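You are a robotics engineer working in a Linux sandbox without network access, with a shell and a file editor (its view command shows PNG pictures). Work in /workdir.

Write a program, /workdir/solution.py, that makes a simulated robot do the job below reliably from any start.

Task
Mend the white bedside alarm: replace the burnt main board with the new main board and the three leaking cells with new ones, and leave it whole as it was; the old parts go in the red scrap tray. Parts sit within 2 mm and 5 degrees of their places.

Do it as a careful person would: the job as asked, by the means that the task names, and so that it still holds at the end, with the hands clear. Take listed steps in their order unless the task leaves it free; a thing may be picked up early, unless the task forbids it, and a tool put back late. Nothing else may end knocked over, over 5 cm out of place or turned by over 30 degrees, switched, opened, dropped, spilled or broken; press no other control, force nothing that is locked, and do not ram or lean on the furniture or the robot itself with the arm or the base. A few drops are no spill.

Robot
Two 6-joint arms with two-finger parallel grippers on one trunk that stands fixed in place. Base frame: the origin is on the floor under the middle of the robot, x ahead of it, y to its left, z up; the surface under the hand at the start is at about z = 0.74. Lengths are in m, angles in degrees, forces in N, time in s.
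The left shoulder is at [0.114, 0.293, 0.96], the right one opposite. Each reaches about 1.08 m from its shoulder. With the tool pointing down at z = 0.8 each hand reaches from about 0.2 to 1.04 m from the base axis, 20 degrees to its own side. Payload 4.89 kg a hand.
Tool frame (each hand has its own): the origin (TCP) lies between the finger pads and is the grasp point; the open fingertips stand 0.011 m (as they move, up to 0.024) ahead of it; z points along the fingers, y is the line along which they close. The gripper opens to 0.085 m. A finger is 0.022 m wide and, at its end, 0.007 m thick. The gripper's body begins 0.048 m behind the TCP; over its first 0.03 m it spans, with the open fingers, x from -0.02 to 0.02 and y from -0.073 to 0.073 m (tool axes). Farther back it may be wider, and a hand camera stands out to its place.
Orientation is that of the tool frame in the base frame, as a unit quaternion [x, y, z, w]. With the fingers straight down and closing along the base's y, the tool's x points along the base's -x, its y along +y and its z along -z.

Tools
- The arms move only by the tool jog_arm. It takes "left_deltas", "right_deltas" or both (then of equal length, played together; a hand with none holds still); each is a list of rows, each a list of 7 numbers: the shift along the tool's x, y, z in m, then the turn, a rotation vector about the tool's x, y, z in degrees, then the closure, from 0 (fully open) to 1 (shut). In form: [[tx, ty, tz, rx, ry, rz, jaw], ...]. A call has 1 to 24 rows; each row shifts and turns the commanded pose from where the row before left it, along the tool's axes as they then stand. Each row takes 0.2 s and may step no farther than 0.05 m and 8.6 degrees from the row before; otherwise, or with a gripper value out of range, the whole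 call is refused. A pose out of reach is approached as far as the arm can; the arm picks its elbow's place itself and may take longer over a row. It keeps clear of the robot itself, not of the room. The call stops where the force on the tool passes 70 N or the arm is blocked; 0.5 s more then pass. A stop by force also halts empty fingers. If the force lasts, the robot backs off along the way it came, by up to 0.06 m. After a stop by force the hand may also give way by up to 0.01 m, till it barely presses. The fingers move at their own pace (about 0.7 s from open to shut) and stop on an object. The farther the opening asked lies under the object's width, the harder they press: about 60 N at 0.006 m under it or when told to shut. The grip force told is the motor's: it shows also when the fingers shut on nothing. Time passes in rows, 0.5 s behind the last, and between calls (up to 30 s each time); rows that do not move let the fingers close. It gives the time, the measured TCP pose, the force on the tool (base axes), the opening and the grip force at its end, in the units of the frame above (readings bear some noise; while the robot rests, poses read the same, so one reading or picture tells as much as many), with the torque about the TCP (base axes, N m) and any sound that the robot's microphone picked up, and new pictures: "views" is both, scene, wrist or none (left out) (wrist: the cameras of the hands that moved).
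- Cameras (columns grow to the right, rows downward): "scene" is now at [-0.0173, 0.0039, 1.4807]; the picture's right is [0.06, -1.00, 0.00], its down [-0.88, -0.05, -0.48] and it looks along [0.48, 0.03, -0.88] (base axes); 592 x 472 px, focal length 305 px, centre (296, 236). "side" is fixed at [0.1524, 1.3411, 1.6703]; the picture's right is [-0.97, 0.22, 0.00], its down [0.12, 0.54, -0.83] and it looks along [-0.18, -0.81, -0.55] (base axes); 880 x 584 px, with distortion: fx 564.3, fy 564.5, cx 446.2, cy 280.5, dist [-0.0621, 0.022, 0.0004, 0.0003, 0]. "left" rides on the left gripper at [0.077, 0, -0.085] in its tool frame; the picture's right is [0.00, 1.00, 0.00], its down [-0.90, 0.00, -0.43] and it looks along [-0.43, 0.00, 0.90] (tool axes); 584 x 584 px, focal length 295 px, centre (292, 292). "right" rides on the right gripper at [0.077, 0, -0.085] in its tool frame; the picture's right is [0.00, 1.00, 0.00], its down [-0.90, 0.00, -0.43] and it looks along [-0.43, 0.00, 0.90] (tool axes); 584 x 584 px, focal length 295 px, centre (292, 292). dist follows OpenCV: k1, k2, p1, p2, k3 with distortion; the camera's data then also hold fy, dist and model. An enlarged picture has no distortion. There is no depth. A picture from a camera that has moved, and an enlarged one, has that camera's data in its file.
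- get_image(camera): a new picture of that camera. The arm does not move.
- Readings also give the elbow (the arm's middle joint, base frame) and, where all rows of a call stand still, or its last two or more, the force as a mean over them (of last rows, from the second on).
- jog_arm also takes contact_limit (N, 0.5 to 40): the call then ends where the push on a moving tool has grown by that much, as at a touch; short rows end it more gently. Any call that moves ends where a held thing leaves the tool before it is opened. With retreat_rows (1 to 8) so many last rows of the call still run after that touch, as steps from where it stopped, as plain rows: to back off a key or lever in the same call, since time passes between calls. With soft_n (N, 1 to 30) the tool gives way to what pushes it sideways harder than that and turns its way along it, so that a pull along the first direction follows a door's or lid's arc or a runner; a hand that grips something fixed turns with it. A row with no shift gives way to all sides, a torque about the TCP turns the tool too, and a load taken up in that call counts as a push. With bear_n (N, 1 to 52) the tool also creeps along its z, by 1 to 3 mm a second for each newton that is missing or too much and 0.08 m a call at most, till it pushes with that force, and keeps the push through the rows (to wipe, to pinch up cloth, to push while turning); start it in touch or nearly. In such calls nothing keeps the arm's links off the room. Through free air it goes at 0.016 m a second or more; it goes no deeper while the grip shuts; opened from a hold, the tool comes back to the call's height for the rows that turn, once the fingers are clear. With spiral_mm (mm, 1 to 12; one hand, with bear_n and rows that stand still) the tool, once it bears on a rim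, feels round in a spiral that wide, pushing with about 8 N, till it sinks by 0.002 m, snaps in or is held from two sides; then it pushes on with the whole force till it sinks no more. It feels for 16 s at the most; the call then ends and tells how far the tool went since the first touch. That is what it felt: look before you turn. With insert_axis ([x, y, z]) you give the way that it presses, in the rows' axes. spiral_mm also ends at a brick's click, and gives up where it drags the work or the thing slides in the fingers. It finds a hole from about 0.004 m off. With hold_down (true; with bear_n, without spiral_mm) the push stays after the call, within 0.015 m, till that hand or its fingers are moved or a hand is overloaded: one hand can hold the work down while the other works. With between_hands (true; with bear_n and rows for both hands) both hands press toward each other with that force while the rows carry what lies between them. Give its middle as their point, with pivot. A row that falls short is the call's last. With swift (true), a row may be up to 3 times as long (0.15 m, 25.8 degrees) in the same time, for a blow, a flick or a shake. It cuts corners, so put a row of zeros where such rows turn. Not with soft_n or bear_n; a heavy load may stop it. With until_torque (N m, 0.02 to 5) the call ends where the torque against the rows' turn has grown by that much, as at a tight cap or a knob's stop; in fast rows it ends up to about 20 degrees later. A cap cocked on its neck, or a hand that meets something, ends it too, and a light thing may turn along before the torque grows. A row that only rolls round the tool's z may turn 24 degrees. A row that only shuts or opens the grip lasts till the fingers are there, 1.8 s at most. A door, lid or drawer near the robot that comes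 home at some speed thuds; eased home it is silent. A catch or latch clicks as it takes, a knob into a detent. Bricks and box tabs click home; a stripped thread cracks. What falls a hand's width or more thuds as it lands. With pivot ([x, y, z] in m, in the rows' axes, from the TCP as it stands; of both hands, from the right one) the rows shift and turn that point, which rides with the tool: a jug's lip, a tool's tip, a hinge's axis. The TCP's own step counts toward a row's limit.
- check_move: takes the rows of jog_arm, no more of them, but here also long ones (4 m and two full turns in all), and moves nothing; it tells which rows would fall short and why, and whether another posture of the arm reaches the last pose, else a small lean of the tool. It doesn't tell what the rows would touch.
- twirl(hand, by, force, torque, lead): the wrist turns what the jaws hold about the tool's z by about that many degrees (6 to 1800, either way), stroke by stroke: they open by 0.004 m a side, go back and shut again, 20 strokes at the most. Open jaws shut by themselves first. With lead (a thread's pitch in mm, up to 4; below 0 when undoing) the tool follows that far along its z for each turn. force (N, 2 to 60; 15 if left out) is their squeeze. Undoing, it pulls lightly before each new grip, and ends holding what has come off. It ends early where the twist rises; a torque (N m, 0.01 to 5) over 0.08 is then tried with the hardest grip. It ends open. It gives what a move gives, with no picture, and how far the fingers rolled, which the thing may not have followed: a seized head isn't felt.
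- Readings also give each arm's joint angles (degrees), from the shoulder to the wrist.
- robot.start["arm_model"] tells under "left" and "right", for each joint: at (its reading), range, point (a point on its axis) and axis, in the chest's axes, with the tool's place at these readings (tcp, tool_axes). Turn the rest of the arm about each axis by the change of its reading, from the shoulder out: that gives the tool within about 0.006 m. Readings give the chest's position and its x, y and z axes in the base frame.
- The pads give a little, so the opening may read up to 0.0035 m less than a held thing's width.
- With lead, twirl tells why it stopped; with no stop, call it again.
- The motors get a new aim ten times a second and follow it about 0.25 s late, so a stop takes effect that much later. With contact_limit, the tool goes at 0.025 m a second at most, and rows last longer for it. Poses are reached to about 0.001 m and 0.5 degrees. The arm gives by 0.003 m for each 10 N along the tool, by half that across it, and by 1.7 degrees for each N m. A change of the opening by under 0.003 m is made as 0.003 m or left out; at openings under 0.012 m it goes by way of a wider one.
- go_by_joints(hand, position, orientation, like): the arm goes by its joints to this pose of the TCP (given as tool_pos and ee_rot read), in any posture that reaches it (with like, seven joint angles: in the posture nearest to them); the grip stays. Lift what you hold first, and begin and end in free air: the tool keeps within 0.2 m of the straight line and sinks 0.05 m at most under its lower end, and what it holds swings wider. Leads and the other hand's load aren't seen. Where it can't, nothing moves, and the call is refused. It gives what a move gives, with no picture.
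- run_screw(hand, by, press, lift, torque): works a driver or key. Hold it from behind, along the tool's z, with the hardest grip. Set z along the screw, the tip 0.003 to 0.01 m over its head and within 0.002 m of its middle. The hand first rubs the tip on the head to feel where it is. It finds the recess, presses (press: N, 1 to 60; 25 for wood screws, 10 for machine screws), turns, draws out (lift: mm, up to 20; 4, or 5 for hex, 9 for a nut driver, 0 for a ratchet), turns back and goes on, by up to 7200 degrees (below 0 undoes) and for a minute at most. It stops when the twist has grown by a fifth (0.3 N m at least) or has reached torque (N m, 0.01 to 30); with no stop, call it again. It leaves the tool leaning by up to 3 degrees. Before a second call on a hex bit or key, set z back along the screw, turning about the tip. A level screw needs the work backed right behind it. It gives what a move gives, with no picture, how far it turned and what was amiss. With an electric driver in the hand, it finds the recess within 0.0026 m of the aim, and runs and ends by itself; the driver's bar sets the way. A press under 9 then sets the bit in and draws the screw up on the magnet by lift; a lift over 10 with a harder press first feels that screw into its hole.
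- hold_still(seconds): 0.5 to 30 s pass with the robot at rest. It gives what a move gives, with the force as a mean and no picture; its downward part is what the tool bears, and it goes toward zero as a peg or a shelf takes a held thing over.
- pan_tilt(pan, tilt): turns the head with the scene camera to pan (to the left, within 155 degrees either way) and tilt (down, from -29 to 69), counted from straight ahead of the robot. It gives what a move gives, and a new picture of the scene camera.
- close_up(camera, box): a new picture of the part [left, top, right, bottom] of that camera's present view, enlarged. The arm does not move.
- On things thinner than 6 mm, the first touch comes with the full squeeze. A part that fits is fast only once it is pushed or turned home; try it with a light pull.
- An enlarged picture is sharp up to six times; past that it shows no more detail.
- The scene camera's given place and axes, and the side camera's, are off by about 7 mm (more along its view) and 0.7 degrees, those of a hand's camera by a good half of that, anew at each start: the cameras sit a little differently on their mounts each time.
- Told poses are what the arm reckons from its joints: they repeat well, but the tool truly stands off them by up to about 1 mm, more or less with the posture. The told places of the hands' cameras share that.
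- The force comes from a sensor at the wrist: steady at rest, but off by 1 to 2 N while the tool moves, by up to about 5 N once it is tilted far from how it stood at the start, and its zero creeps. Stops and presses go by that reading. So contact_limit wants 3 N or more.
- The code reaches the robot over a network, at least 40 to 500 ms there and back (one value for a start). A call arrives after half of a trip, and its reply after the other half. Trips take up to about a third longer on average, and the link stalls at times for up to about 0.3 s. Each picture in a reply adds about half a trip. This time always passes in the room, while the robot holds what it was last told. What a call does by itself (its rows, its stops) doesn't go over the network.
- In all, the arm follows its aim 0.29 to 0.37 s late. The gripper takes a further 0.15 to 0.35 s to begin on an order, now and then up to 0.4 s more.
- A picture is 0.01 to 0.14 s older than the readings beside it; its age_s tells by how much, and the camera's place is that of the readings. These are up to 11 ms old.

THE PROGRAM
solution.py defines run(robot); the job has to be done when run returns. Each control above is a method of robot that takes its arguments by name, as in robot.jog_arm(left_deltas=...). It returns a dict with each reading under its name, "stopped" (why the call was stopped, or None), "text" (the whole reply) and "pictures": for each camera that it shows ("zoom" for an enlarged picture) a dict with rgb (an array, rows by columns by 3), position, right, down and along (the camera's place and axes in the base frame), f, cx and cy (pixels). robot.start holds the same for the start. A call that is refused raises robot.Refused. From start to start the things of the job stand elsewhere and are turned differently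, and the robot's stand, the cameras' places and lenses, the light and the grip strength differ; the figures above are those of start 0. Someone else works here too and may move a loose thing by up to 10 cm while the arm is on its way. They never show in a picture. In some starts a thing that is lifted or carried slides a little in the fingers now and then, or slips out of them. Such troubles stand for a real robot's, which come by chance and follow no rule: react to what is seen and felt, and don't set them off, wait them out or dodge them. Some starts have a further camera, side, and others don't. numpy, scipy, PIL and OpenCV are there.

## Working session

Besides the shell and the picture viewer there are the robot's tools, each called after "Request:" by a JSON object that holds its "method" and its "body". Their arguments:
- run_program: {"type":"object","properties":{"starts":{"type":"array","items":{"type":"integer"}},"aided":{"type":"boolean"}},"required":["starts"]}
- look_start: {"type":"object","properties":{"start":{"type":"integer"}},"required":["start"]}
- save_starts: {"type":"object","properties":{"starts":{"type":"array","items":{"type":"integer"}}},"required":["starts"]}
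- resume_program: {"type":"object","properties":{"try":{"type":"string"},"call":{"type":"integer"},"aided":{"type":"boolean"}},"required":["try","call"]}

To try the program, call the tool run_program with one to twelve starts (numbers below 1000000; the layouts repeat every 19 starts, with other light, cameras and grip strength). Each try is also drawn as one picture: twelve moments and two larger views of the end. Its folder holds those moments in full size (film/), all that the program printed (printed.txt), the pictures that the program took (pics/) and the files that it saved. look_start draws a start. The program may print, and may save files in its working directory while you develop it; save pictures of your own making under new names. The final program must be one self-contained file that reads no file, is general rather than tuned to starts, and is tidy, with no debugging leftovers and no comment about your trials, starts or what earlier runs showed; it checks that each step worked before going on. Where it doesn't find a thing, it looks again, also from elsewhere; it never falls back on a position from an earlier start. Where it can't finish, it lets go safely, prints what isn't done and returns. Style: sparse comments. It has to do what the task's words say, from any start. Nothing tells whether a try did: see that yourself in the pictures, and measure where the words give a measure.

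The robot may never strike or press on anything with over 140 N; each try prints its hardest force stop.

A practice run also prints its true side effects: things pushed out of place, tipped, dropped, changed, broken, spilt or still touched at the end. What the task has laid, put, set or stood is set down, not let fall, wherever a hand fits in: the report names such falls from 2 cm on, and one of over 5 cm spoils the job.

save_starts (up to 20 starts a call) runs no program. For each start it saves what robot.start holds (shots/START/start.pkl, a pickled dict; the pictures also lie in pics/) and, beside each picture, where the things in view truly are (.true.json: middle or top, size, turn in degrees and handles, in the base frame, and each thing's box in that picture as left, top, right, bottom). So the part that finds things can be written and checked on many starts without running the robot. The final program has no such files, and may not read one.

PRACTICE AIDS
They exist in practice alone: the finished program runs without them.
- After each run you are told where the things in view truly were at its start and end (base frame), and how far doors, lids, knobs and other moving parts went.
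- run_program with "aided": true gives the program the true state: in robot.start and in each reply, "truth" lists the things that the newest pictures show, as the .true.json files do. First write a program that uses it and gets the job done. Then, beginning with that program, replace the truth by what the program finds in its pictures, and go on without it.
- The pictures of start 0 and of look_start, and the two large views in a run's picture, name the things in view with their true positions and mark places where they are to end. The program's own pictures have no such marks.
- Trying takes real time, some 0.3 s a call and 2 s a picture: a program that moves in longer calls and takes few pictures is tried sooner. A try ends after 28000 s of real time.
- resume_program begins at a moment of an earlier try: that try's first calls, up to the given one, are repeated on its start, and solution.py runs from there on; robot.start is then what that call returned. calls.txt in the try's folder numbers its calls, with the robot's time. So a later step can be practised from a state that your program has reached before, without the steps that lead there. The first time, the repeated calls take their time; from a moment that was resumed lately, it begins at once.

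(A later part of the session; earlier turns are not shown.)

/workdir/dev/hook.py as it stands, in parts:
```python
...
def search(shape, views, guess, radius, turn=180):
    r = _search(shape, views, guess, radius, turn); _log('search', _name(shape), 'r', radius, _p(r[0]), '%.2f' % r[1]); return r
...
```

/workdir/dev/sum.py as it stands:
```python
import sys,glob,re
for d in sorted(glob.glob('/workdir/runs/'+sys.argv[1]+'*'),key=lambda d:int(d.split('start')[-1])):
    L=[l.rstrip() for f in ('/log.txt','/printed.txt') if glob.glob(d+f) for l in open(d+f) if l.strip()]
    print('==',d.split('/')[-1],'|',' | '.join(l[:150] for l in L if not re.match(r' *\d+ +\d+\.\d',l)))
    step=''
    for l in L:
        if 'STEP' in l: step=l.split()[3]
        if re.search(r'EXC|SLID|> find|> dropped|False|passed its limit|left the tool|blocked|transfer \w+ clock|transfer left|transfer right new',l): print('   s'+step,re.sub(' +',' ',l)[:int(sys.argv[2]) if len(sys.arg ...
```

Request:
{"method": "run_program", "body": {"starts": [110,111,112,113,114,115,116,117,118,121], "aided": true}}

```text
start 110: the program ran to its end; ended at 1317 s after 752 calls; force stops 0; side effects: none; picture: runs/049_start110/film.png
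truly, at the start (base frame, m): clock front case middle [0.656, 0.209, 0.759], turned -105.0 degrees; new main board middle [0.49, -0.017, 0.764], turned -90.0 degrees; clock back shell middle [0.654, 0.209, 0.775], turned -105.0 degrees; new cell middle [0.543, 0.009, 0.756], turned 35.0 degrees; new cell middle [0.433, 0.029, 0.756], turned -57.0 degrees; new cell middle [0.571, -0.245, 0.745], turned 138.0 degrees; battery bay lid middle [0.65, 0.196, 0.785], turned -105.0 degrees; red scrap tray top [0.64, -0.082, 0.755], turned -90.0 degrees; scrap tray middle [0.64, -0.082, 0.764], turned -90.0 degrees; teal t-shirt middle [0.743, 0.637, 0.776], its own corners (two of the hem, then the upper outer ends) [[0.688, 0.592, 0.741], [0.726, 0.708, 0.741], [0.667, 0.637, 0.744], [0.768, 0.557, 0.741]], the middle of its top edge [0.703, 0.557, 0.762], 14% lying open; project board middle [0.565, 0.123, 0.75], turned -90.0 degrees; banana plug middle [0.524, 0.748, 0.746], turned -180.0 degrees; banana plug middle [0.566, 0.748, 0.746], turned -180.0 degrees; banana plug middle [0.486, 0.748, 0.746], turned -180.0 degrees; banana plug middle [0.604, 0.748, 0.746], turned -180.0 degrees; banana plug middle [0.444, 0.748, 0.746], turned -180.0 degrees
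truly, at the end (base frame, m): clock front case middle [0.515, 0.187, 0.759], turned -14.0 degrees; new main board middle [0.493, 0.19, 0.767], turned -14.0 degrees; clock back shell middle [0.514, 0.185, 0.775], turned -14.0 degrees; new cell middle [0.551, 0.176, 0.789], turned -13.0 degrees; new cell middle [0.473, 0.106, 0.756], turned -103.0 degrees; new cell middle [0.571, -0.245, 0.745], turned 138.0 degrees; battery bay lid middle [0.653, 0.073, 0.758], turned -90.0 degrees; burnt main board middle [0.64, -0.126, 0.76], turned 179.0 degrees; leaking cell middle [0.642, -0.078, 0.76], turned -90.0 degrees; leaking cell middle [0.642, -0.047, 0.76], turned -90.0 degrees; leaking cell middle [0.641, -0.027, 0.76], turned -91.0 degrees; red scrap tray top [0.641, -0.081, 0.755], turned -90.0 degrees; jack plug middle [0.406, -0.502, 0.746], turned 0.0 degrees; banana plug middle [0.406, 0.748, 0.746], turned -180.0 degrees; jack plug middle [0.444, -0.502, 0.746], turned 0.0 degrees; banana plug middle [0.444, 0.748, 0.746], turned -180.0 degrees
Could not fit new cell 1: the new cell 1 cannot be set down.
Could not fit new cell 1: the new cell 1 does not go in.
Could not fit new cell 1: the new cell 1 does not go in.
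NOT DONE
calls 752 t 1316.6

start 111: the program ran to its end; ended at 730 s after 379 calls; force stops 0; side effects: none; picture: runs/049_start111/film.png
truly, at the start (base frame, m): clock front case middle [0.429, 0.196, 0.759], turned -60.0 degrees; new main board middle [0.39, 0.033, 0.764], turned -90.0 degrees; clock back shell middle [0.427, 0.195, 0.775], turned -60.0 degrees; new cell middle [0.3, -0.118, 0.754], turned 81.0 degrees; new cell middle [0.334, -0.053, 0.756], turned -164.0 degrees; new cell middle [0.41, -0.147, 0.756], turned -140.0 degrees; battery bay lid middle [0.434, 0.183, 0.785], turned -60.0 degrees; red scrap tray top [0.54, -0.032, 0.755], turned -90.0 degrees; scrap tray middle [0.54, -0.032, 0.764], turned -90.0 degrees; teal t-shirt middle [0.644, 0.687, 0.776], its own corners (two of the hem, then the upper outer ends) [[0.589, 0.642, 0.741], [0.626, 0.758, 0.741], [0.567, 0.687, 0.744], [0.668, 0.607, 0.741]], the middle of its top edge [0.603, 0.607, 0.762], 14% lying open; project board middle [0.465, 0.173, 0.75], turned -90.0 degrees; leaflet middle [0.848, 0.131, 0.873], turned -76.0 degrees; banana plug middle [0.504, 0.798, 0.746], turned 180.0 degrees; banana plug middle [0.466, 0.798, 0.746], turned 180.0 degrees; folded grey t-shirt middle [0.714, -0.391, 0.769], turned -89.0 degrees; folded grey t-shirt middle [0.731, -0.386, 0.749], turned -91.0 degrees
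truly, at the end (base frame, m): clock front case middle [0.434, 0.203, 0.759], turned -57.0 degrees; new main board middle [0.42, 0.22, 0.767], turned -57.0 degrees; clock back shell middle [0.432, 0.202, 0.775], turned -57.0 degrees; new cell middle [0.44, 0.19, 0.784], turned -58.0 degrees; new cell middle [0.427, 0.21, 0.784], turned -57.0 degrees; new cell middle [0.453, 0.17, 0.784], turned -58.0 degrees; battery bay lid middle [0.44, 0.19, 0.785], turned -58.0 degrees; burnt main board middle [0.54, 0.016, 0.76], turned 0.0 degrees; leaking cell middle [0.541, -0.038, 0.76], turned 90.0 degrees; leaking cell middle [0.54, -0.064, 0.76], turned 89.0 degrees; leaking cell middle [0.539, -0.089, 0.76], turned 90.0 degrees; red scrap tray top [0.54, -0.032, 0.755], turned -90.0 degrees; banana plug middle [0.424, -0.452, 0.746], turned 0.0 degrees; banana plug middle [0.386, -0.452, 0.746], turned 0.0 degrees; banana plug middle [0.466, -0.452, 0.746], turned 0.0 degrees; jack plug middle [0.344, -0.453, 0.746], turned 0.0 degrees
mended
calls 379 t 730.2

start 112: the program ran to its end; ended at 676 s after 337 calls; force stops 0; side effects: none; picture: runs/049_start112/film.png
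truly, at the start (base frame, m): clock front case middle [0.542, 0.171, 0.759], turned -104.0 degrees; new main board middle [0.39, 0.033, 0.764], turned -90.0 degrees; clock back shell middle [0.54, 0.171, 0.775], turned -104.0 degrees; new cell middle [0.316, -0.019, 0.756], turned -151.0 degrees; new cell middle [0.384, 0.142, 0.756], turned -133.0 degrees; new cell middle [0.41, -0.221, 0.745], turned -113.0 degrees; battery bay lid middle [0.537, 0.158, 0.785], turned -104.0 degrees; red scrap tray top [0.54, -0.032, 0.755], turned -90.0 degrees; scrap tray middle [0.54, -0.032, 0.764], turned -90.0 degrees; teal t-shirt middle [0.644, 0.687, 0.776], its own corners (two of the hem, then the upper outer ends) [[0.589, 0.642, 0.741], [0.626, 0.758, 0.741], [0.567, 0.687, 0.744], [0.668, 0.607, 0.741]], the middle of its top edge [0.603, 0.607, 0.762], 14% lying open; leaflet middle [0.816, 0.059, 0.873], turned -82.0 degrees; project board middle [0.465, 0.173, 0.75], turned -90.0 degrees; banana plug middle [0.504, 0.798, 0.746], turned 180.0 degrees; banana plug middle [0.466, 0.798, 0.746], turned 180.0 degrees
truly, at the end (base frame, m): clock front case middle [0.552, 0.175, 0.759], turned -104.0 degrees; new main board middle [0.555, 0.196, 0.767], turned -104.0 degrees; clock back shell middle [0.55, 0.175, 0.775], turned -104.0 degrees; new cell middle [0.547, 0.161, 0.784], turned -103.0 degrees; new cell middle [0.552, 0.185, 0.784], turned -104.0 degrees; new cell middle [0.541, 0.138, 0.784], turned -103.0 degrees; battery bay lid middle [0.547, 0.161, 0.785], turned -104.0 degrees; burnt main board middle [0.541, -0.077, 0.76], turned -179.0 degrees; leaking cell middle [0.54, -0.026, 0.76], turned -89.0 degrees; leaking cell middle [0.54, 0.004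, 0.76], turned -90.0 degrees; leaking cell middle [0.541, 0.027, 0.76], turned -90.0 degrees; red scrap tray top [0.541, -0.032, 0.755], turned -90.0 degrees; banana plug middle [0.424, -0.452, 0.746], turned 0.0 degrees; banana plug middle [0.386, -0.452, 0.746], turned 0.0 degrees; banana plug middle [0.466, -0.452, 0.746], turned 0.0 degrees; jack plug middle [0.344, -0.453, 0.746], turned 0.0 degrees
mended
calls 337 t 675.9

start 113: the program ran to its end; ended at 697 s after 376 calls; force stops 0; side effects: none; picture: runs/049_start113/film.png
truly, at the start (base frame, m): clock front case middle [0.47, 0.218, 0.759], turned -106.0 degrees; new main board middle [0.477, 0.096, 0.764], turned -93.0 degrees; clock back shell middle [0.469, 0.219, 0.775], turned -106.0 degrees; new cell middle [0.521, 0.008, 0.756], turned 162.0 degrees; new cell middle [0.414, -0.005, 0.756], turned -147.0 degrees; new cell middle [0.394, -0.06, 0.756], turned -149.0 degrees; battery bay lid middle [0.465, 0.205, 0.785], turned -106.0 degrees; red scrap tray top [0.653, 0.124, 0.755], turned -162.0 degrees; scrap tray middle [0.653, 0.124, 0.764], turned -162.0 degrees; teal t-shirt middle [0.694, 0.737, 0.776], its own corners (two of the hem, then the upper outer ends) [[0.639, 0.692, 0.741], [0.676, 0.808, 0.741], [0.617, 0.737, 0.744], [0.718, 0.657, 0.741]], the middle of its top edge [0.653, 0.657, 0.762], 14% lying open; leaflet middle [0.877, 0.097, 0.873], turned -93.0 degrees; project board middle [0.56, 0.232, 0.75], turned -93.0 degrees; folded grey t-shirt middle [0.764, -0.341, 0.769], turned -89.0 degrees; banana plug middle [0.516, 0.848, 0.746], turned 180.0 degrees; banana plug middle [0.554, 0.848, 0.746], turned 180.0 degrees; banana plug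 middle [0.474, 0.848, 0.746], turned 180.0 degrees
truly, at the end (base frame, m): clock front case middle [0.473, 0.221, 0.759], turned -104.0 degrees; new main board middle [0.477, 0.243, 0.767], turned -104.0 degrees; clock back shell middle [0.471, 0.222, 0.775], turned -104.0 degrees; new cell middle [0.474, 0.231, 0.784], turned -103.0 degrees; new cell middle [0.468, 0.208, 0.785], turned -104.0 degrees; new cell middle [0.462, 0.185, 0.784], turned -104.0 degrees; battery bay lid middle [0.468, 0.208, 0.785], turned -104.0 degrees; burnt main board middle [0.61, 0.109, 0.76], turned -71.0 degrees; leaking cell middle [0.672, 0.13, 0.76], turned -162.0 degrees; leaking cell middle [0.683, 0.134, 0.76], turned 18.0 degrees; leaking cell middle [0.706, 0.143, 0.76], turned 19.0 degrees; red scrap tray top [0.653, 0.124, 0.755], turned -162.0 degrees; jack plug middle [0.394, -0.403, 0.746], turned 0.0 degrees; banana plug middle [0.436, -0.402, 0.746], turned 0.0 degrees; banana plug middle [0.474, -0.402, 0.746], turned 0.0 degrees; jack plug middle [0.356, -0.403, 0.746], turned 0.0 degrees
mended
calls 376 t 696.8

start 114: the program ran to its end; ended at 678 s after 355 calls; force stops 0; side effects: none; picture: runs/049_start114/film.png
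truly, at the start (base frame, m): clock front case middle [0.393, 0.174, 0.759], turned -79.0 degrees; new main board middle [0.34, 0.033, 0.764], turned -90.0 degrees; clock back shell middle [0.391, 0.173, 0.775], turned -79.0 degrees; new cell middle [0.391, 0.005, 0.756], turned -144.0 degrees; new cell middle [0.265, -0.076, 0.756], turned 31.0 degrees; new cell middle [0.348, -0.213, 0.745], turned 40.0 degrees; battery bay lid middle [0.394, 0.16, 0.785], turned -79.0 degrees; red scrap tray top [0.49, -0.032, 0.755], turned -90.0 degrees; scrap tray middle [0.49, -0.032, 0.764], turned -90.0 degrees; teal t-shirt middle [0.593, 0.687, 0.776], its own corners (two of the hem, then the upper outer ends) [[0.538, 0.642, 0.741], [0.576, 0.758, 0.741], [0.517, 0.687, 0.744], [0.618, 0.607, 0.741]], the middle of its top edge [0.553, 0.607, 0.762], 14% lying open; leaflet middle [0.765, 0.067, 0.873], turned -82.0 degrees; banana plug middle [0.454, 0.798, 0.746], turned -180.0 degrees
truly, at the end (base frame, m): clock front case middle [0.405, 0.177, 0.759], turned -79.0 degrees; new main board middle [0.4, 0.199, 0.767], turned -79.0 degrees; clock back shell middle [0.404, 0.177, 0.775], turned -79.0 degrees; new cell middle [0.402, 0.187, 0.785], turned -79.0 degrees; new cell middle [0.406, 0.163, 0.784], turned -79.0 degrees; new cell middle [0.411, 0.14, 0.784], turned -79.0 degrees; battery bay lid middle [0.406, 0.163, 0.785], turned -79.0 degrees; burnt main board middle [0.49, -0.079, 0.76], turned 1.0 degrees; leaking cell middle [0.488, -0.033, 0.76], turned 89.0 degrees; leaking cell middle [0.49, 0.008, 0.76], turned -90.0 degrees; leaking cell middle [0.49, 0.022, 0.76], turned 90.0 degrees; red scrap tray top [0.49, -0.032, 0.755], turned -90.0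 degrees; banana plug middle [0.416, -0.451, 0.746], turned 0.0 degrees; banana plug middle [0.454, -0.451, 0.746], turned 0.0 degrees; banana plug middle [0.374, -0.451, 0.746], turned 0.0 degrees; banana plug middle [0.336, -0.451, 0.746], turned 0.0 degrees
mended
calls 355 t 678.3

start 115: the program ran to its end; ended at 570 s after 330 calls; force stops 0; side effects: none; picture: runs/049_start115/film.png
truly, at the start (base frame, m): clock front case middle [0.413, 0.158, 0.759], turned -134.0 degrees; new main board middle [0.34, -0.017, 0.764], turned -90.0 degrees; clock back shell middle [0.411, 0.159, 0.775], turned -134.0 degrees; new cell middle [0.283, 0.007, 0.756], turned 2.0 degrees; new cell middle [0.232, -0.16, 0.745], turned -164.0 degrees; new cell middle [0.432, -0.248, 0.745], turned 157.0 degrees; battery bay lid middle [0.402, 0.149, 0.785], turned -134.0 degrees; red scrap tray top [0.49, -0.082, 0.755], turned -90.0 degrees; teal t-shirt middle [0.594, 0.637, 0.776], its own corners (two of the hem, then the upper outer ends) [[0.539, 0.592, 0.741], [0.576, 0.708, 0.741], [0.517, 0.637, 0.744], [0.618, 0.557, 0.741]], the middle of its top edge [0.553, 0.557, 0.762], 14% lying open; scrap tray middle [0.49, -0.082, 0.764], turned -90.0 degrees; leaflet middle [0.783, 0.143, 0.873], turned -95.0 degrees; project board middle [0.415, 0.123, 0.75], turned -90.0 degrees; banana plug middle [0.454, 0.748, 0.746], turned 180.0 degrees; banana plug middle [0.416, 0.748, 0.746], turned 180.0 degrees
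truly, at the end (base frame, m): clock front case middle [0.417, 0.161, 0.759], turned -135.0 degrees; new main board middle [0.431, 0.178, 0.767], turned -134.0 degrees; clock back shell middle [0.416, 0.162, 0.775], turned -135.0 degrees; new cell middle [0.406, 0.152, 0.784], turned -135.0 degrees; new cell middle [0.389, 0.135, 0.785], turned 45.0 degrees; new cell middle [0.423, 0.169, 0.784], turned -135.0 degrees; battery bay lid middle [0.406, 0.152, 0.785], turned -135.0 degrees; burnt main board middle [0.489, -0.037, 0.76], turned -180.0 degrees; leaking cell middle [0.488, -0.089, 0.76], turned -91.0 degrees; leaking cell middle [0.487, -0.112, 0.76], turned -91.0 degrees; leaking cell middle [0.487, -0.146, 0.76], turned -92.0 degrees; red scrap tray top [0.49, -0.082, 0.755], turned -90.0 degrees; teal t-shirt middle [0.594, 0.637, 0.776], its own corners (two of the hem, then the upper outer ends) [[0.539, 0.592, 0.741], [0.576, 0.708, 0.741], [0.517, 0.637, 0.744], [0.618, 0.557, 0.741]], the middle of its top edge [0.553, 0.557, 0.762], 14% lying open; banana plug middle [0.416, 0.748, 0.746], turned 180.0 degrees; banana plug middle [0.454, 0.748, 0.746], turned 180.0 degrees; banana plug middle [0.416, -0.502, 0.746], turned 0.0 degrees
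mended
calls 330 t 570.4

start 116: the program ran to its end; ended at 875 s after 441 calls; force stops 0; side effects: none; picture: runs/049_start116/film.png
truly, at the start (base frame, m): clock front case middle [0.382, 0.146, 0.759], turned -57.0 degrees; new main board middle [0.34, -0.067, 0.764], turned -90.0 degrees; clock back shell middle [0.38, 0.145, 0.775], turned -57.0 degrees; new cell middle [0.463, 0.031, 0.756], turned -76.0 degrees; new cell middle [0.425, -0.019, 0.756], turned -77.0 degrees; new cell middle [0.309, -0.308, 0.745], turned -134.0 degrees; battery bay lid middle [0.388, 0.133, 0.785], turned -57.0 degrees; red scrap tray top [0.49, -0.132, 0.755], turned -90.0 degrees; scrap tray middle [0.49, -0.132, 0.764], turned -90.0 degrees; leaflet middle [0.798, -0.024, 0.873], turned -89.0 degrees; teal t-shirt middle [0.594, 0.587, 0.776], its own corners (two of the hem, then the upper outer ends) [[0.539, 0.542, 0.741], [0.576, 0.658, 0.741], [0.517, 0.587, 0.744], [0.618, 0.507, 0.741]], the middle of its top edge [0.553, 0.507, 0.762], 14% lying open; project board middle [0.415, 0.073, 0.75], turned -90.0 degrees
truly, at the end (base frame, m): clock front case middle [0.389, 0.149, 0.759], turned -58.0 degrees; new main board middle [0.375, 0.167, 0.767], turned -58.0 degrees; clock back shell middle [0.387, 0.148, 0.775], turned -58.0 degrees; new cell middle [0.395, 0.137, 0.785], turned 122.0 degrees; new cell middle [0.407, 0.116, 0.784], turned -57.0 degrees; battery bay lid middle [0.395, 0.137, 0.785], turned -58.0 degrees; burnt main board middle [0.491, -0.179, 0.76], turned 0.0 degrees; leaking cell middle [0.487, -0.131, 0.76], turned 90.0 degrees; leaking cell middle [0.489, -0.102, 0.76], turned 91.0 degrees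; leaking cell middle [0.49, -0.075, 0.76], turned 90.0 degrees; red scrap tray top [0.49, -0.132, 0.755], turned -90.0 degrees; teal t-shirt middle [0.594, 0.587, 0.776], its own corners (two of the hem, then the upper outer ends) [[0.539, 0.542, 0.741], [0.576, 0.658, 0.741], [0.517, 0.587, 0.744], [0.618, 0.507, 0.741]], the middle of its top edge [0.553, 0.507, 0.762], 14% lying open; banana plug middle [0.416, 0.698, 0.746], turned 180.0 degrees; banana plug middle [0.454, 0.698, 0.746], turned 180.0 degrees; banana plug middle [0.374, 0.698, 0.746], turned 180.0 degrees; banana plug middle [0.336, 0.698, 0.746], turned -180.0 degrees
mended
calls 441 t 874.4

start 117: the program ran to its end; ended at 1709 s after 915 calls; force stops 0; side effects: none; picture: runs/049_start117/film.png
truly, at the start (base frame, m): clock front case middle [0.451, 0.073, 0.759], turned -128.0 degrees; new main board middle [0.426, -0.076, 0.764], turned -96.0 degrees; clock back shell middle [0.45, 0.075, 0.775], turned -128.0 degrees; new cell middle [0.41, -0.17, 0.756], turned 8.0 degrees; new cell middle [0.351, -0.183, 0.756], turned 17.0 degrees; new cell middle [0.431, -0.235, 0.756], turned -114.0 degrees; battery bay lid middle [0.441, 0.064, 0.785], turned -128.0 degrees; red scrap tray top [0.568, -0.157, 0.755], turned -96.0 degrees; scrap tray middle [0.568, -0.157, 0.764], turned -96.0 degrees; project board middle [0.515, 0.055, 0.75], turned -96.0 degrees; teal t-shirt middle [0.644, 0.587, 0.776], its own corners (two of the hem, then the upper outer ends) [[0.589, 0.542, 0.741], [0.626, 0.658, 0.741], [0.567, 0.587, 0.744], [0.668, 0.507, 0.741]], the middle of its top edge [0.603, 0.507, 0.762], 14% lying open; leaflet middle [0.852, 0.146, 0.873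], turned -88.0 degrees; folded grey t-shirt middle [0.714, -0.491, 0.769], turned -89.0 degrees; folded grey t-shirt middle [0.731, -0.486, 0.749], turned -91.0 degrees; banana plug middle [0.504, -0.552, 0.746], turned 0.0 degrees
truly, at the end (base frame, m): clock front case middle [0.512, 0.164, 0.759], turned -130.0 degrees; new main board middle [0.525, 0.182, 0.767], turned -130.0 degrees; clock back shell middle [0.511, 0.165, 0.775], turned -130.0 degrees; new cell middle [0.492, -0.011, 0.756], turned -39.0 degrees; new cell middle [0.487, 0.135, 0.784], turned -130.0 degrees; new cell middle [0.475, -0.148, 0.756], turned -98.0 degrees; battery bay lid middle [0.486, 0.346, 0.758], turned -130.0 degrees; burnt main board middle [0.608, -0.115, 0.76], turned 172.0 degrees; leaking cell middle [0.623, -0.023, 0.76], turned -97.0 degrees; leaking cell middle [0.623, -0.007, 0.76], turned -98.0 degrees; leaking cell middle [0.624, 0.005, 0.76], turned 82.0 degrees; red scrap tray top [0.613, -0.071, 0.755], turned -98.0 degrees; banana plug middle [0.424, 0.698, 0.746], turned 180.0 degrees; banana plug middle [0.386, 0.698, 0.746], turned -180.0 degrees; banana plug middle [0.466, 0.698, 0.746], turned 180.0 degrees; banana plug middle [0.344, 0.698, 0.746], turned 180.0 degrees
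Could not fit new cell 2: the new cell 2 does not go in.
Could not fit new cell 2: the new cell 2 does not go in.
Could not fit new cell 2: the new cell 2 does not go in.
NOT DONE
calls 915 t 1709.0

start 118: the program ran to its end; ended at 711 s after 403 calls; force stops 0; side effects: none; picture: runs/049_start118/film.png
truly, at the start (base frame, m): clock front case middle [0.345, 0.077, 0.759], turned -79.0 degrees; new main board middle [0.349, -0.05, 0.764], turned -94.0 degrees; clock back shell middle [0.344, 0.076, 0.775], turned -79.0 degrees; new cell middle [0.397, -0.066, 0.756], turned 131.0 degrees; new cell middle [0.475, -0.128, 0.756], turned 59.0 degrees; new cell middle [0.269, -0.182, 0.756], turned 153.0 degrees; battery bay lid middle [0.346, 0.063, 0.785], turned -79.0 degrees; red scrap tray top [0.513, 0.047, 0.755], turned -24.0 degrees; leaflet middle [0.772, 0.231, 0.873], turned -99.0 degrees; scrap tray middle [0.513, 0.047, 0.764], turned -24.0 degrees; teal t-shirt middle [0.594, 0.637, 0.776], its own corners (two of the hem, then the upper outer ends) [[0.539, 0.592, 0.741], [0.576, 0.708, 0.741], [0.517, 0.637, 0.744], [0.618, 0.557, 0.741]], the middle of its top edge [0.553, 0.557, 0.762], 14% lying open; project board middle [0.433, 0.084, 0.75], turned -94.0 degrees; folded grey t-shirt middle [0.664, -0.441, 0.769], turned -89.0 degrees; folded grey t-shirt middle [0.681, -0.436, 0.749], turned -91.0 degrees; banana plug middle [0.454, -0.502, 0.746], turned 0.0 degrees; banana plug middle [0.416, -0.502, 0.746], turned 0.0 degrees
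truly, at the end (base frame, m): clock front case middle [0.349, 0.074, 0.759], turned -79.0 degrees; new main board middle [0.343, 0.095, 0.767], turned -79.0 degrees; clock back shell middle [0.348, 0.074, 0.775], turned -79.0 degrees; new cell middle [0.346, 0.084, 0.784], turned -79.0 degrees; new cell middle [0.35, 0.06, 0.785], turned -78.0 degrees; new cell middle [0.355, 0.036, 0.784], turned -79.0 degrees; battery bay lid middle [0.35, 0.06, 0.785], turned -79.0 degrees; burnt main board middle [0.553, 0.029, 0.76], turned -114.0 degrees; leaking cell middle [0.509, 0.05, 0.76], turned -23.0 degrees; leaking cell middle [0.485, 0.061, 0.76], turned -24.0 degrees; leaking cell middle [0.464, 0.072, 0.76], turned -24.0 degrees; red scrap tray top [0.513, 0.047, 0.755], turned -24.0 degrees; teal t-shirt middle [0.594, 0.637, 0.776], its own corners (two of the hem, then the upper outer ends) [[0.539, 0.592, 0.741], [0.576, 0.708, 0.741], [0.517, 0.637, 0.744], [0.618, 0.557, 0.741]], the middle of its top edge [0.553, 0.557, 0.762], 14% lying open; banana plug middle [0.416, 0.748, 0.746], turned 180.0 degrees; banana plug middle [0.454, 0.748, 0.746], turned 180.0 degrees; banana plug middle [0.416, -0.502, 0.746], turned 0.0 degrees
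mended
calls 403 t 710.5

start 121: the program ran to its end; ended at 749 s after 401 calls; force stops 0; side effects: none; picture: runs/049_start121/film.png
truly, at the start (base frame, m): clock front case middle [0.463, 0.172, 0.759], turned -72.0 degrees; new main board middle [0.34, -0.017, 0.764], turned -90.0 degrees; clock back shell middle [0.462, 0.171, 0.775], turned -72.0 degrees; new cell middle [0.245, -0.086, 0.745], turned 1.0 degrees; new cell middle [0.25, -0.037, 0.754], turned 102.0 degrees; new cell middle [0.268, -0.254, 0.745], turned -174.0 degrees; battery bay lid middle [0.466, 0.158, 0.785], turned -72.0 degrees; red scrap tray top [0.496, -0.037, 0.755], turned -86.0 degrees; scrap tray middle [0.496, -0.037, 0.764], turned -86.0 degrees; project board middle [0.415, 0.123, 0.75], turned -90.0 degrees; leaflet middle [0.791, 0.172, 0.873], turned -100.0 degrees; teal t-shirt middle [0.594, 0.637, 0.776], its own corners (two of the hem, then the upper outer ends) [[0.539, 0.592, 0.741], [0.576, 0.708, 0.741], [0.517, 0.637, 0.744], [0.618, 0.557, 0.741]], the middle of its top edge [0.553, 0.557, 0.762], 14% lying open; folded grey t-shirt middle [0.664, -0.441, 0.769], turned -89.0 degrees; folded grey t-shirt middle [0.681, -0.436, 0.749], turned -91.0 degrees
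truly, at the end (base frame, m): clock front case middle [0.472, 0.178, 0.759], turned -72.0 degrees; new main board middle [0.463, 0.198, 0.767], turned -72.0 degrees; clock back shell middle [0.47, 0.177, 0.775], turned -72.0 degrees; new cell middle [0.481, 0.141, 0.784], turned -73.0 degrees; battery bay lid middle [0.474, 0.164, 0.785], turned -73.0 degrees; burnt main board middle [0.5, -0.082, 0.76], turned 3.0 degrees; leaking cell middle [0.496, -0.033, 0.76], turned 95.0 degrees; leaking cell middle [0.494, -0.007, 0.76], turned 94.0 degrees; leaking cell middle [0.492, 0.019, 0.76], turned 94.0 degrees; red scrap tray top [0.496, -0.037, 0.755], turned -86.0 degrees; teal t-shirt middle [0.594, 0.637, 0.776], its own corners (two of the hem, then the upper outer ends) [[0.539, 0.592, 0.741], [0.576, 0.708, 0.741], [0.517, 0.637, 0.744], [0.618, 0.557, 0.741]], the middle of its top edge [0.553, 0.557, 0.762], 14% lying open; banana plug middle [0.416, 0.748, 0.746], turned 180.0 degrees; banana plug middle [0.416, -0.502, 0.746], turned 0.0 degrees; banana plug middle [0.454, 0.748, 0.746], turned 180.0 degrees; banana plug middle [0.374, 0.748, 0.746], turned 180.0 degrees; banana plug middle [0.454, -0.502, 0.746], turned 0.0 degrees
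mended
calls 401 t 749.4
```

```bash
cd /workdir && python3 dev/sum.py 049 130
```

```text
== 049_start110 | Could not fit new cell 1: the new cell 1 cannot be set down. | Could not fit new cell 1: the new cell 1 does not go in. | Could not fit new cell 1: the new cell 1 does not go in. | NOT DONE | calls 752 t 1316.6
   s9  262 512.3 = press_home False off [-0.5 0.2 6.5]
   s9  271 523.2 = press_home False off [0.4 0.2 6.6]
   s9  271 523.2 > transfer right new cell 1
   s9  290 565.0 EXC transfer the new cell 1 cannot be set down
   s9  290 565.0 EXC put_in the new cell 1 cannot be set down
   s9  290 565.0 > transfer right new cell 1
   s9  300 586.8 ! stopped in row 4 (right hand): the held thing left the tool
   s9  301 588.1 > dropped right new cell 1
   s9  306 594.3 = spot right new cell 1 False
   s9  306 594.3 > find right new cell 1 0
   s9  337 654.7 = spot right clock False
   s9  337 654.7 > find right clock 0
   s9  358 684.7 = press_home False off [-0.1 0.7 -1.9]
   s9  371 701.8 = press_home False off [ 0.3 0.7 -2. ]
   s9  371 701.8 > transfer right new cell 1
   s9  402 753.9 = press_home False off [ 0.2 0.5 -2.8]
   s9  422 780.6 = press_home False off [-0.4 0.9 -2.7]
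   s9  422 780.6 > transfer right new cell 1
   s9  452 831.1 = press_home False off [ 0.5 1.1 -3.2]
   s9  458 838.5 = press_home False off [ 0.3 -0.4 -3. ]
   s9  458 838.5 > transfer right new cell 1
   s9  491 893.8 = press_home False off [ 1.4 0.8 -3.3]
   s9  499 904.0 = press_home False off [ 0.4 -0.9 -3.5]
   s9  499 904.0 > transfer right new cell 1
   s9  527 952.1 = press_home False off [-0.3 0.2 -2.9]
   s9  542 972.1 = press_home False off [-0.2 0. -3. ]
   s9  542 972.1 > transfer right new cell 1
   s9  548 987.0 EXC put_in the new cell 1 does not go in
   s9  571 1025.6 = press_home False off [ 0.4 0.8 -2.1]
   s9  587 1047.2 = press_home False off [ 0. 0.2 -3.2]
   s9  587 1047.2 > transfer right new cell 1
   s9  619 1100.4 = press_home False off [ 0.3 1.8 -3.1]
   s9  625 1107.8 = press_home False off [ 0.4 0.1 -3.1]
   s9  625 1107.8 > transfer right new cell 1
   s9  653 1155.3 = press_home False off [ 0.7 0.4 -3. ]
   s9  666 1172.6 = press_home False off [ 1.1 1. -2.9]
   s9  666 1172.6 > transfer right new cell 1
   s9  694 1220.2 = press_home False off [ 0.4 0.7 -3. ]
   s9  703 1231.5 = press_home False off [ 0.2 0.5 -2.9]
   s9  703 1231.5 > transfer right new cell 1
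   s9  733 1282.4 = press_home False off [ 1.1 0.1 -3. ]
   s9  745 1298.0 = press_home False off [-0.4 -0. -2.9]
   s9  745 1298.0 > transfer right new cell 1
   s9  751 1312.8 EXC put_in the new cell 1 does not go in
== 049_start111 | mended | calls 379 t 730.2
   s1  40 83.2 > transfer right clock
   s10  282 569.0 = held_squarely False [8.8 1.1 -0.3 y-1.2]
   s10  282 569.0 > transfer right new cell 2
   s13  361 695.4 > transfer right clock
== 049_start112 | mended | calls 337 t 675.9
== 049_start113 | mended | calls 376 t 696.8
   s6  170 363.1 > transfer right clock
   s13  359 666.3 > transfer right clock
== 049_start114 | mended | calls 355 t 678.3
   s1  40 81.4 > transfer right clock
   s13  338 645.2 > transfer right clock
== 049_start115 | mended | calls 330 t 570.4
   s12  311 544.8 = press_home False off [0.5 0.3 8.3]
== 049_start116 | mended | calls 441 t 874.4
   s1  40 87.0 > transfer right clock
   s7  206 468.7 ! stopped in row 6 (right hand): the held thing left the tool
   s7  207 470.0 > dropped right new board
   s7  212 476.4 = spot right new board False
   s7  212 476.4 > find right new board 0
   s7  258 558.5 = has_slid SLID
   s7  258 558.5 > transfer right new board
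   s10  342 698.0 = spot right new cell 2 False
   s10  342 698.0 > find right new cell 2 0
   s11  371 746.6 = held_squarely False [-3.9 0.1 -2.5 y0.2]
   s11  371 746.6 > transfer right new cell 3
   s13  424 838.6 > transfer right clock
== 049_start117 | Could not fit new cell 2: the new cell 2 does not go in. | Could not fit new cell 2: the new cell 2 does not go in. | Could not fit new cell 2: the new cell 2 does not go in. | NOT DONE | calls 915 t 1709.0
   s10  276 510.4 = held_squarely False [0.4 -6.7 1.0 y-88.5]
   s10  276 510.4 > transfer right new cell 2
   s10  277 513.3 ! stopped in row 3 (right hand): the held thing left the tool
   s10  301 556.5 = held_squarely False [0.0 -7.9 2.2 y-89.9]
   s10  301 556.5 > transfer right new cell 2
   s10  323 597.4 = held_squarely False [-0.0 -7.5 2.6 y-90.3]
   s10  323 597.4 > transfer right new cell 2
   s10  344 636.9 = held_squarely False [0.0 -7.2 2.6 y-90.1]
   s10  344 636.9 > transfer right new cell 2
   s10  365 676.0 = held_squarely False [0.0 -7.6 1.7 y-90.0]
   s10  365 676.0 > transfer right new cell 2
   s10  387 716.4 = held_squarely False [-0.1 -7.5 0.8 y-90.0]
   s10  387 716.4 > transfer right new cell 2
   s10  409 757.3 = held_squarely False [-0.0 -7.9 1.1 y-90.2]
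   s10  409 757.3 > transfer right new cell 2
   s10  430 797.0 = held_squarely False [-0.1 -7.3 0.8 y-90.4]
   s10  430 797.0 > transfer right new cell 2
   s10  451 836.0 = held_squarely False [0.0 -7.6 1.8 y-90.1]
   s10  451 836.0 > transfer right new cell 2
   s10  476 881.1 = held_squarely False [-0.1 -7.2 1.1 y-90.0]
   s10  476 881.1 > transfer right new cell 2
   s10  480 890.9 EXC put_in the new cell 2 does not go in
   s10  498 925.8 = held_squarely False [-0.1 -7.1 1.0 y-89.7]
   s10  498 925.8 > transfer right new cell 2
   s10  519 966.0 = held_squarely False [-0.1 -7.8 1.0 y-90.4]
   s10  519 966.0 > transfer right new cell 2
   s10  540 1005.5 = held_squarely False [0.0 -7.8 0.5 y-89.9]
   s10  540 1005.5 > transfer right new cell 2
   s10  561 1045.1 = held_squarely False [-0.1 -8.0 0.6 y-90.0]
   s10  561 1045.1 > transfer right new cell 2
   s10  583 1085.4 = held_squarely False [-0.2 -7.7 1.1 y-90.4]
   s10  583 1085.4 > transfer right new cell 2
   s10  604 1124.7 = held_squarely False [-0.1 -7.3 1.7 y-90.0]
   s10  604 1124.7 > transfer right new cell 2
   s10  626 1165.9 = held_squarely False [-0.0 -7.6 0.6 y-90.3]
   s10  626 1165.9 > transfer right new cell 2
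   s10  647 1205.2 = held_squarely False [0.0 -6.7 2.0 y-89.9]
   s10  647 1205.2 > transfer right new cell 2
   s10  668 1244.8 = held_squarely False [-0.0 -7.3 2.6 y-90.2]
   s10  668 1244.8 > transfer right new cell 2
   s10  690 1285.3 = held_squarely False [-0.2 -7.4 1.3 y-89.8]
   s10  690 1285.3 > transfer right new cell 2
   s10  695 1296.0 EXC put_in the new cell 2 does not go in
   s10  714 1331.6 = held_squarely False [-0.1 -7.0 1.0 y-89.9]
   s10  714 1331.6 > transfer right new cell 2
   s10  736 1372.8 = held_squarely False [0.0 -7.7 2.0 y-90.0]
   s10  736 1372.8 > transfer right new cell 2
   s10  757 1412.1 = held_squarely False [-0.0 -7.4 1.0 y-90.0]
   s10  757 1412.1 > transfer right new cell 2
   s10  780 1454.1 = held_squarely False [-0.0 -7.7 3.0 y-90.1]
   s10  780 1454.1 > transfer right new cell 2
   s10  802 1494.4 = held_squarely False [0.0 -7.4 2.6 y-90.1]
   s10  802 1494.4 > transfer right new cell 2
   s10  824 1534.9 = held_squarely False [-0.1 -7.4 0.5 y-90.3]
   s10  824 1534.9 > transfer right new cell 2
   s10  845 1574.9 = held_squarely False [0.1 -7.1 2.0 y-89.9]
   s10  845 1574.9 > transfer right new cell 2
   s10  866 1614.2 = held_squarely False [0.1 -7.7 1.6 y-89.9]
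   s10  866 1614.2 > transfer right new cell 2
   s10  888 1654.7 = held_squarely False [0.0 -7.8 0.8 y-89.9]
   s10  888 1654.7 > transfer right new cell 2
   s10  910 1695.1 = held_squarely False [-0.1 -7.6 0.4 y-90.2]
   s10  910 1695.1 > transfer right new cell 2
   s10  914 1704.3 EXC put_in the new cell 2 does not go in
== 049_start118 | mended | calls 403 t 710.5
   s1  40 78.1 > transfer right clock
   s12  321 594.8 = spot right lid False
   s12  321 594.8 > find right lid 0
   s12  323 594.8 = spot right lid False
   s12  323 594.8 > find right lid 1
   s12  327 602.7 = spot right lid False
   s12  327 602.7 > find right lid 2
   s12  345 628.2 = press_home False off [-0.4 0.1 8.8]
   s12  352 635.6 = press_home False off [-0.3 -0.3 9.5]
   s13  384 681.4 > transfer right clock
   s13  387 684.8 = spot right clock False
   s13  387 684.8 > find right clock 0
== 049_start121 | mended | calls 401 t 749.4
   s9  249 491.2 = held_squarely False [9.1 -1.7 1.4 y2.0]
   s9  249 491.2 > transfer right new cell 1
   s10  289 556.6 = held_squarely False [4.5 -0.1 -2.6 y-0.1]
   s10  289 556.6 > transfer right new cell 2
   s11  341 650.5 = held_squarely False [0.0 7.9 1.8 y-90.0]
   s11  341 650.5 > transfer right new cell 3
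```

```bash
cd /workdir; sed -n '/STEP 9/,$p' runs/049_start110/log.txt | cut -c1-175 | grep -v "= settle\|= spot" | head -75
```

```text
 246  485.2  STEP 9 fit new cell 1
 246  485.2  > put_in new cell 1 20
 246  485.2   > pick_up right new cell 1
 249  489.6      search NEW_CELL r 0.018 (0.5449 0.0097 0.7540 y-57.0 p0.0) 0.85
 251  491.6     fit NEW_CELL (0.5440 0.0080 0.7576 y-55.5 p-1.3) 1.00/1.00 ~ new cell [0.543, 0.009, 0.756] 35.0 0
 251  491.6    = measure_loose (0.5439 0.0086 0.7564 y-55.4 p-0.0)
 253  497.5    = lower gap 0.0 side [-0.2  0.4] right (0.5437 0.0090 0.7761 y-55.3 p0.1) F[0.0, 0.3, 0.4] w0.0163
 255  500.5    = squeeze True right (0.5437 0.0090 0.7770 y-55.3 p0.1) F[0.1, 0.1, 0.2] w0.0099
 256  502.3   = held_squarely True [-0.4 -0.0 -0.1 y-0.1]
 258  507.1    search OPEN_BAY r 0.015 (0.6642 0.2181 0.7509 y-103.7 p0.0) 0.46
 258  507.1    fit OPEN_BAY (0.6643 0.2182 0.7509 y-103.5 p-0.0) 1.00/0.43 ~ clock front case [0.666, 0.217, 0.759] -104.0 0
 259  507.1    held sunk 1.2 0.94 at (0.6545 0.1790 0.8007 y166.4 p0.0) ~ new cell [0.655, 0.179, 0.799] -104.0 0
 259  507.1   = has_slid no
 262  512.3     !  stopped in row 4 (right hand): TOUCH
 262  512.3    = lower gap 6.5 side [ 0.  -0.3] right (0.6549 0.1815 0.8110 y166.4 p0.1) F[0.1, 0.1, -0.8] w0.0099
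 262  512.3   = press_home False off [-0.5  0.2  6.5]
 262  512.3   = held_squarely True [-0.4 -0.0 -0.1 y-0.1]
 264  513.7    search OPEN_BAY r 0.015 (0.6667 0.2158 0.7509 y-102.0 p0.0) 0.37
 264  513.7    fit OPEN_BAY (0.6662 0.2162 0.7509 y-101.6 p-0.0) 0.70/0.35 ~ clock front case [0.665, 0.215, 0.766] -104.0 5
 266  515.8    held sunk 1.6 0.94 at (0.6578 0.1795 0.8004 y168.1 p0.1) ~ new cell [0.658, 0.179, 0.798] -102.0 0
 266  515.8   = has_slid no
 271  523.2     !  stopped in row 4 (right hand): TOUCH
 271  523.2    = lower gap 6.6 side [-0.1 -0.3] right (0.6589 0.1792 0.8111 y168.6 p0.1) F[0.3, -0.1, 0.9] w0.0099
 271  523.2   = press_home False off [0.4 0.2 6.6]
 271  523.2   > transfer right new cell 1
 271  523.2    = free_place (0.5625 0.1758 0.7562 y-101.6 p0.0)
 274  531.4     !  stopped in row 5 (right hand): TOUCH
 274  531.4    = lower gap 46.4 side [ 0.5 -0.4] right (0.5631 0.1759 0.8111 y-101.2 p0.2) F[0.6, -0.1, -0.4] w0.0099
 275  532.8    = free_place (0.5625 0.1233 0.7562 y-101.6 p0.0)
 277  537.6     !  stopped in row 5 (right hand): TOUCH
 277  537.6    = lower gap 45.9 side [0.2 0. ] right (0.5628 0.1238 0.8106 y-101.7 p-0.0) F[0.3, 0.2, -0.6] w0.0099
 278  539.0    = free_place (0.5268 0.2108 0.7562 y-101.6 p0.0)
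 280  543.9     !  stopped in row 5 (right hand): TOUCH
 280  543.9    = lower gap 45.8 side [0.  0.3] right (0.5269 0.2116 0.8105 y-101.6 p0.4) F[0.2, 0.7, 0.7] w0.0099
 281  545.3    = free_place (0.5625 0.0708 0.7562 y-101.6 p0.0)
 283  550.6     !  stopped in row 5 (right hand): TOUCH
 283  550.6    = lower gap 46.1 side [0.6 0.5] right (0.5632 0.0718 0.8108 y-101.2 p-0.2) F[0.5, 0.4, -0.6] w0.0099
 284  552.0    = free_place (0.5089 0.1583 0.7562 y-101.6 p0.0)
 286  557.2     !  stopped in row 5 (right hand): TOUCH
 286  557.2    = lower gap 46.0 side [0.3 0.2] right (0.5093 0.1590 0.8107 y-101.7 p0.3) F[0.6, 0.1, 0.5] w0.0099
 287  558.6    = free_place (0.5089 0.1058 0.7562 y-101.6 p0.0)
 289  563.6     !  stopped in row 5 (right hand): TOUCH
 289  563.6    = lower gap 45.6 side [0.5 0.7] right (0.5095 0.1070 0.8103 y-101.7 p0.3) F[0.1, 0.0, -0.4] w0.0099
 290  565.0    EXC transfer the new cell 1 cannot be set down
 290  565.0   EXC put_in the new cell 1 cannot be set down
 290  565.0  > transfer right new cell 1
 290  565.0   = free_place (0.5625 0.1758 0.7562 y-101.6 p0.0)
 292  569.8    !  stopped in row 5 (right hand): TOUCH
 292  569.8   = lower gap 46.3 side [0.2 0. ] right (0.5628 0.1763 0.8110 y-101.2 p-0.1) F[0.2, -0.2, 0.3] w0.0099
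 293  571.2   = free_place (0.5625 0.1233 0.7562 y-101.6 p0.0)
 295  575.9    !  stopped in row 5 (right hand): TOUCH
 295  575.9   = lower gap 45.6 side [0.7 0.3] right (0.5633 0.1241 0.8103 y-101.8 p-0.0) F[0.4, 0.5, -1.0] w0.0099
 296  577.3   = free_place (0.5268 0.2108 0.7562 y-101.6 p0.0)
 298  582.4    !  stopped in row 5 (right hand): TOUCH
 298  582.4   = lower gap 45.6 side [-0.2  0.2] right (0.5267 0.2115 0.8103 y-101.3 p0.5) F[0.6, 0.2, 0.4] w0.0099
 299  583.8   = free_place (0.5625 0.0708 0.7562 y-101.6 p0.0)
 300  586.8   !  stopped in row 4 (right hand): the held thing left the tool
 301  588.1   > dropped right new cell 1
 304  592.7   > pick_up right new cell 1
 306  594.3      search NEW_CELL r 0.018 (0.5383 0.1152 0.7562 y-131.4 p0.0) 0.00
 306  594.3     > find right new cell 1 0
 307  594.3      search NEW_CELL r 0.13 (0.5079 0.2080 0.7562 y174.6 p-0.0) 0.20
 307  594.3      search NEW_CELL r 0.13 (0.5095 0.2176 0.7452 y174.6 p-0.0) 0.20
 307  594.3      search NEW_CELL r 0.13 (0.4359 0.0304 0.7662 y-149.4 p0.0) 0.31
 307  594.3      search NEW_CELL r 0.13 (0.4439 0.0336 0.7842 y-143.4 p0.0) 0.30
 309  597.8      search NEW_CELL r 0.2 (0.5367 0.1744 0.7562 y78.6 p-0.0) 0.61
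 309  597.8      search NEW_CELL r 0.2 (0.5383 0.1808 0.7452 y78.6 p-0.0) 0.63
 309  597.8      search NEW_CELL r 0.2 (0.4375 0.0272 0.7662 y-149.4 p0.0) 0.73
 309  597.8      search NEW_CELL r 0.2 (0.4439 0.0272 0.7842 y-149.4 p0.0) 0.60
 311  602.5      search NEW_CELL r 0.018 (0.4327 0.0248 0.7662 y-143.4 p0.0) 0.75
 313  604.5     fit NEW_CELL (0.4332 0.0291 0.7557 y-147.4 p3.0) 1.00/0.77 ~ new cell [0.433, 0.029, 0.756] -57.0 0
 313  604.5    = measure_loose (0.4332 0.0291 0.7557 y-147.4 p3.0)
 315  610.4    = lower gap 0.0 side [0.  0.4] right (0.4332 0.0295 0.7768 y-147.2 p0.3) F[0.2, 0.1, -0.3] w0.0167
 319  616.2    = squeeze True right (0.4331 0.0295 0.7760 y-147.2 p0.3) F[0.3, 0.3, 0.1] w0.0099
 320  618.2   = free_place (0.4732 0.0883 0.7562 y-101.6 p0.0)
```

```bash
cd /workdir && cat > dev/gaps.py <<'EOF'
import glob,re,sys,collections
D=collections.defaultdict(list)
for f in sorted(glob.glob('/workdir/runs/0[3-9]*/log.txt')):
    run=f.split('/')[-2]
    if int(run[:3])<int(sys.argv[1]): continue
    part=None; sunk=None; gap=None
    for l in open(f):
        if 'STEP' in l: part={7:'board',8:'shell',9:'cell',10:'cell',11:'cell',12:'lid'}.get(int(l.split()[3]))
        m=re.search(r'held sunk (\S+)',l)
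        if m: sunk=float(m[1])
        m=re.search(r'lower gap (\S+)',l)
        if m: gap=float(m[1])
        m=re.search(r'press_home (\w+)',l)
        if m and part and not (run=='049_start110' and int(l.split()[0])>300): D[part].append((gap,sunk,m[1],run,l.split()[0]))
for p,v in D.items():
    ok=[x for x in v if x[2]=='True']; import numpy as np
    g=np.array([x[0] for x in ok]); s=np.array([x[1] for x in ok])
    print(p,len(ok),'gap pct',np.percentile(g,[0,10,50,90,100]),'gap-sunk',np.percentile(g-s,[0,10,50,90,100]).round(1),'sunk',np.percentile(s,[0,10,50,90,100]))
    for x in v:
        if x[2]!='True': print('   ',x)
EOF
python3 dev/gaps.py 30
```

```text
board 40 gap pct [0.   0.   1.5  2.01 3.6 ] gap-sunk [-0.8  0.4  1.6  2.3  3.8] sunk [-1.4  -0.61 -0.05  0.51  1.6 ]
    (3.9, -2.1, 'False', '031_start14', '208')
    (3.9, -0.2, 'False', '031_start14', '225')
    (1.5, -0.5, 'False', '042_start44', '210')
shell 40 gap pct [0.   0.   1.   1.51 2.7 ] gap-sunk [-0.9 -0.4  1.5  2.   3.5] sunk [-2.5  -1.13 -0.4   0.5   2.1 ]
cell 118 gap pct [3.  3.7 4.2 4.8 6.3] gap-sunk [3.1 3.7 4.5 5.2 6.2] sunk [-1.7 -1.  -0.2  0.4  1.5]
    (8.6, 0.2, 'False', '032_start27', '284')
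    (9.1, 0.2, 'False', '042_start39', '248')
    (9.8, 0.1, 'False', '044_start56', '285')
    (6.5, 1.2, 'False', '049_start110', '262')
    (6.6, 1.6, 'False', '049_start110', '271')
lid 38 gap pct [1.2 1.3 1.6 1.9 2.2] gap-sunk [-0.4  1.3  1.8  2.2  3. ] sunk [-1.1  -0.53 -0.2   0.23  1.7 ]
    (8.6, -0.4, 'False', '042_start44', '354')
    (8.3, -0.3, 'False', '049_start115', '311')
    (8.8, -0.4, 'False', '049_start118', '345')
    (9.5, -0.1, 'False', '049_start118', '352')
```

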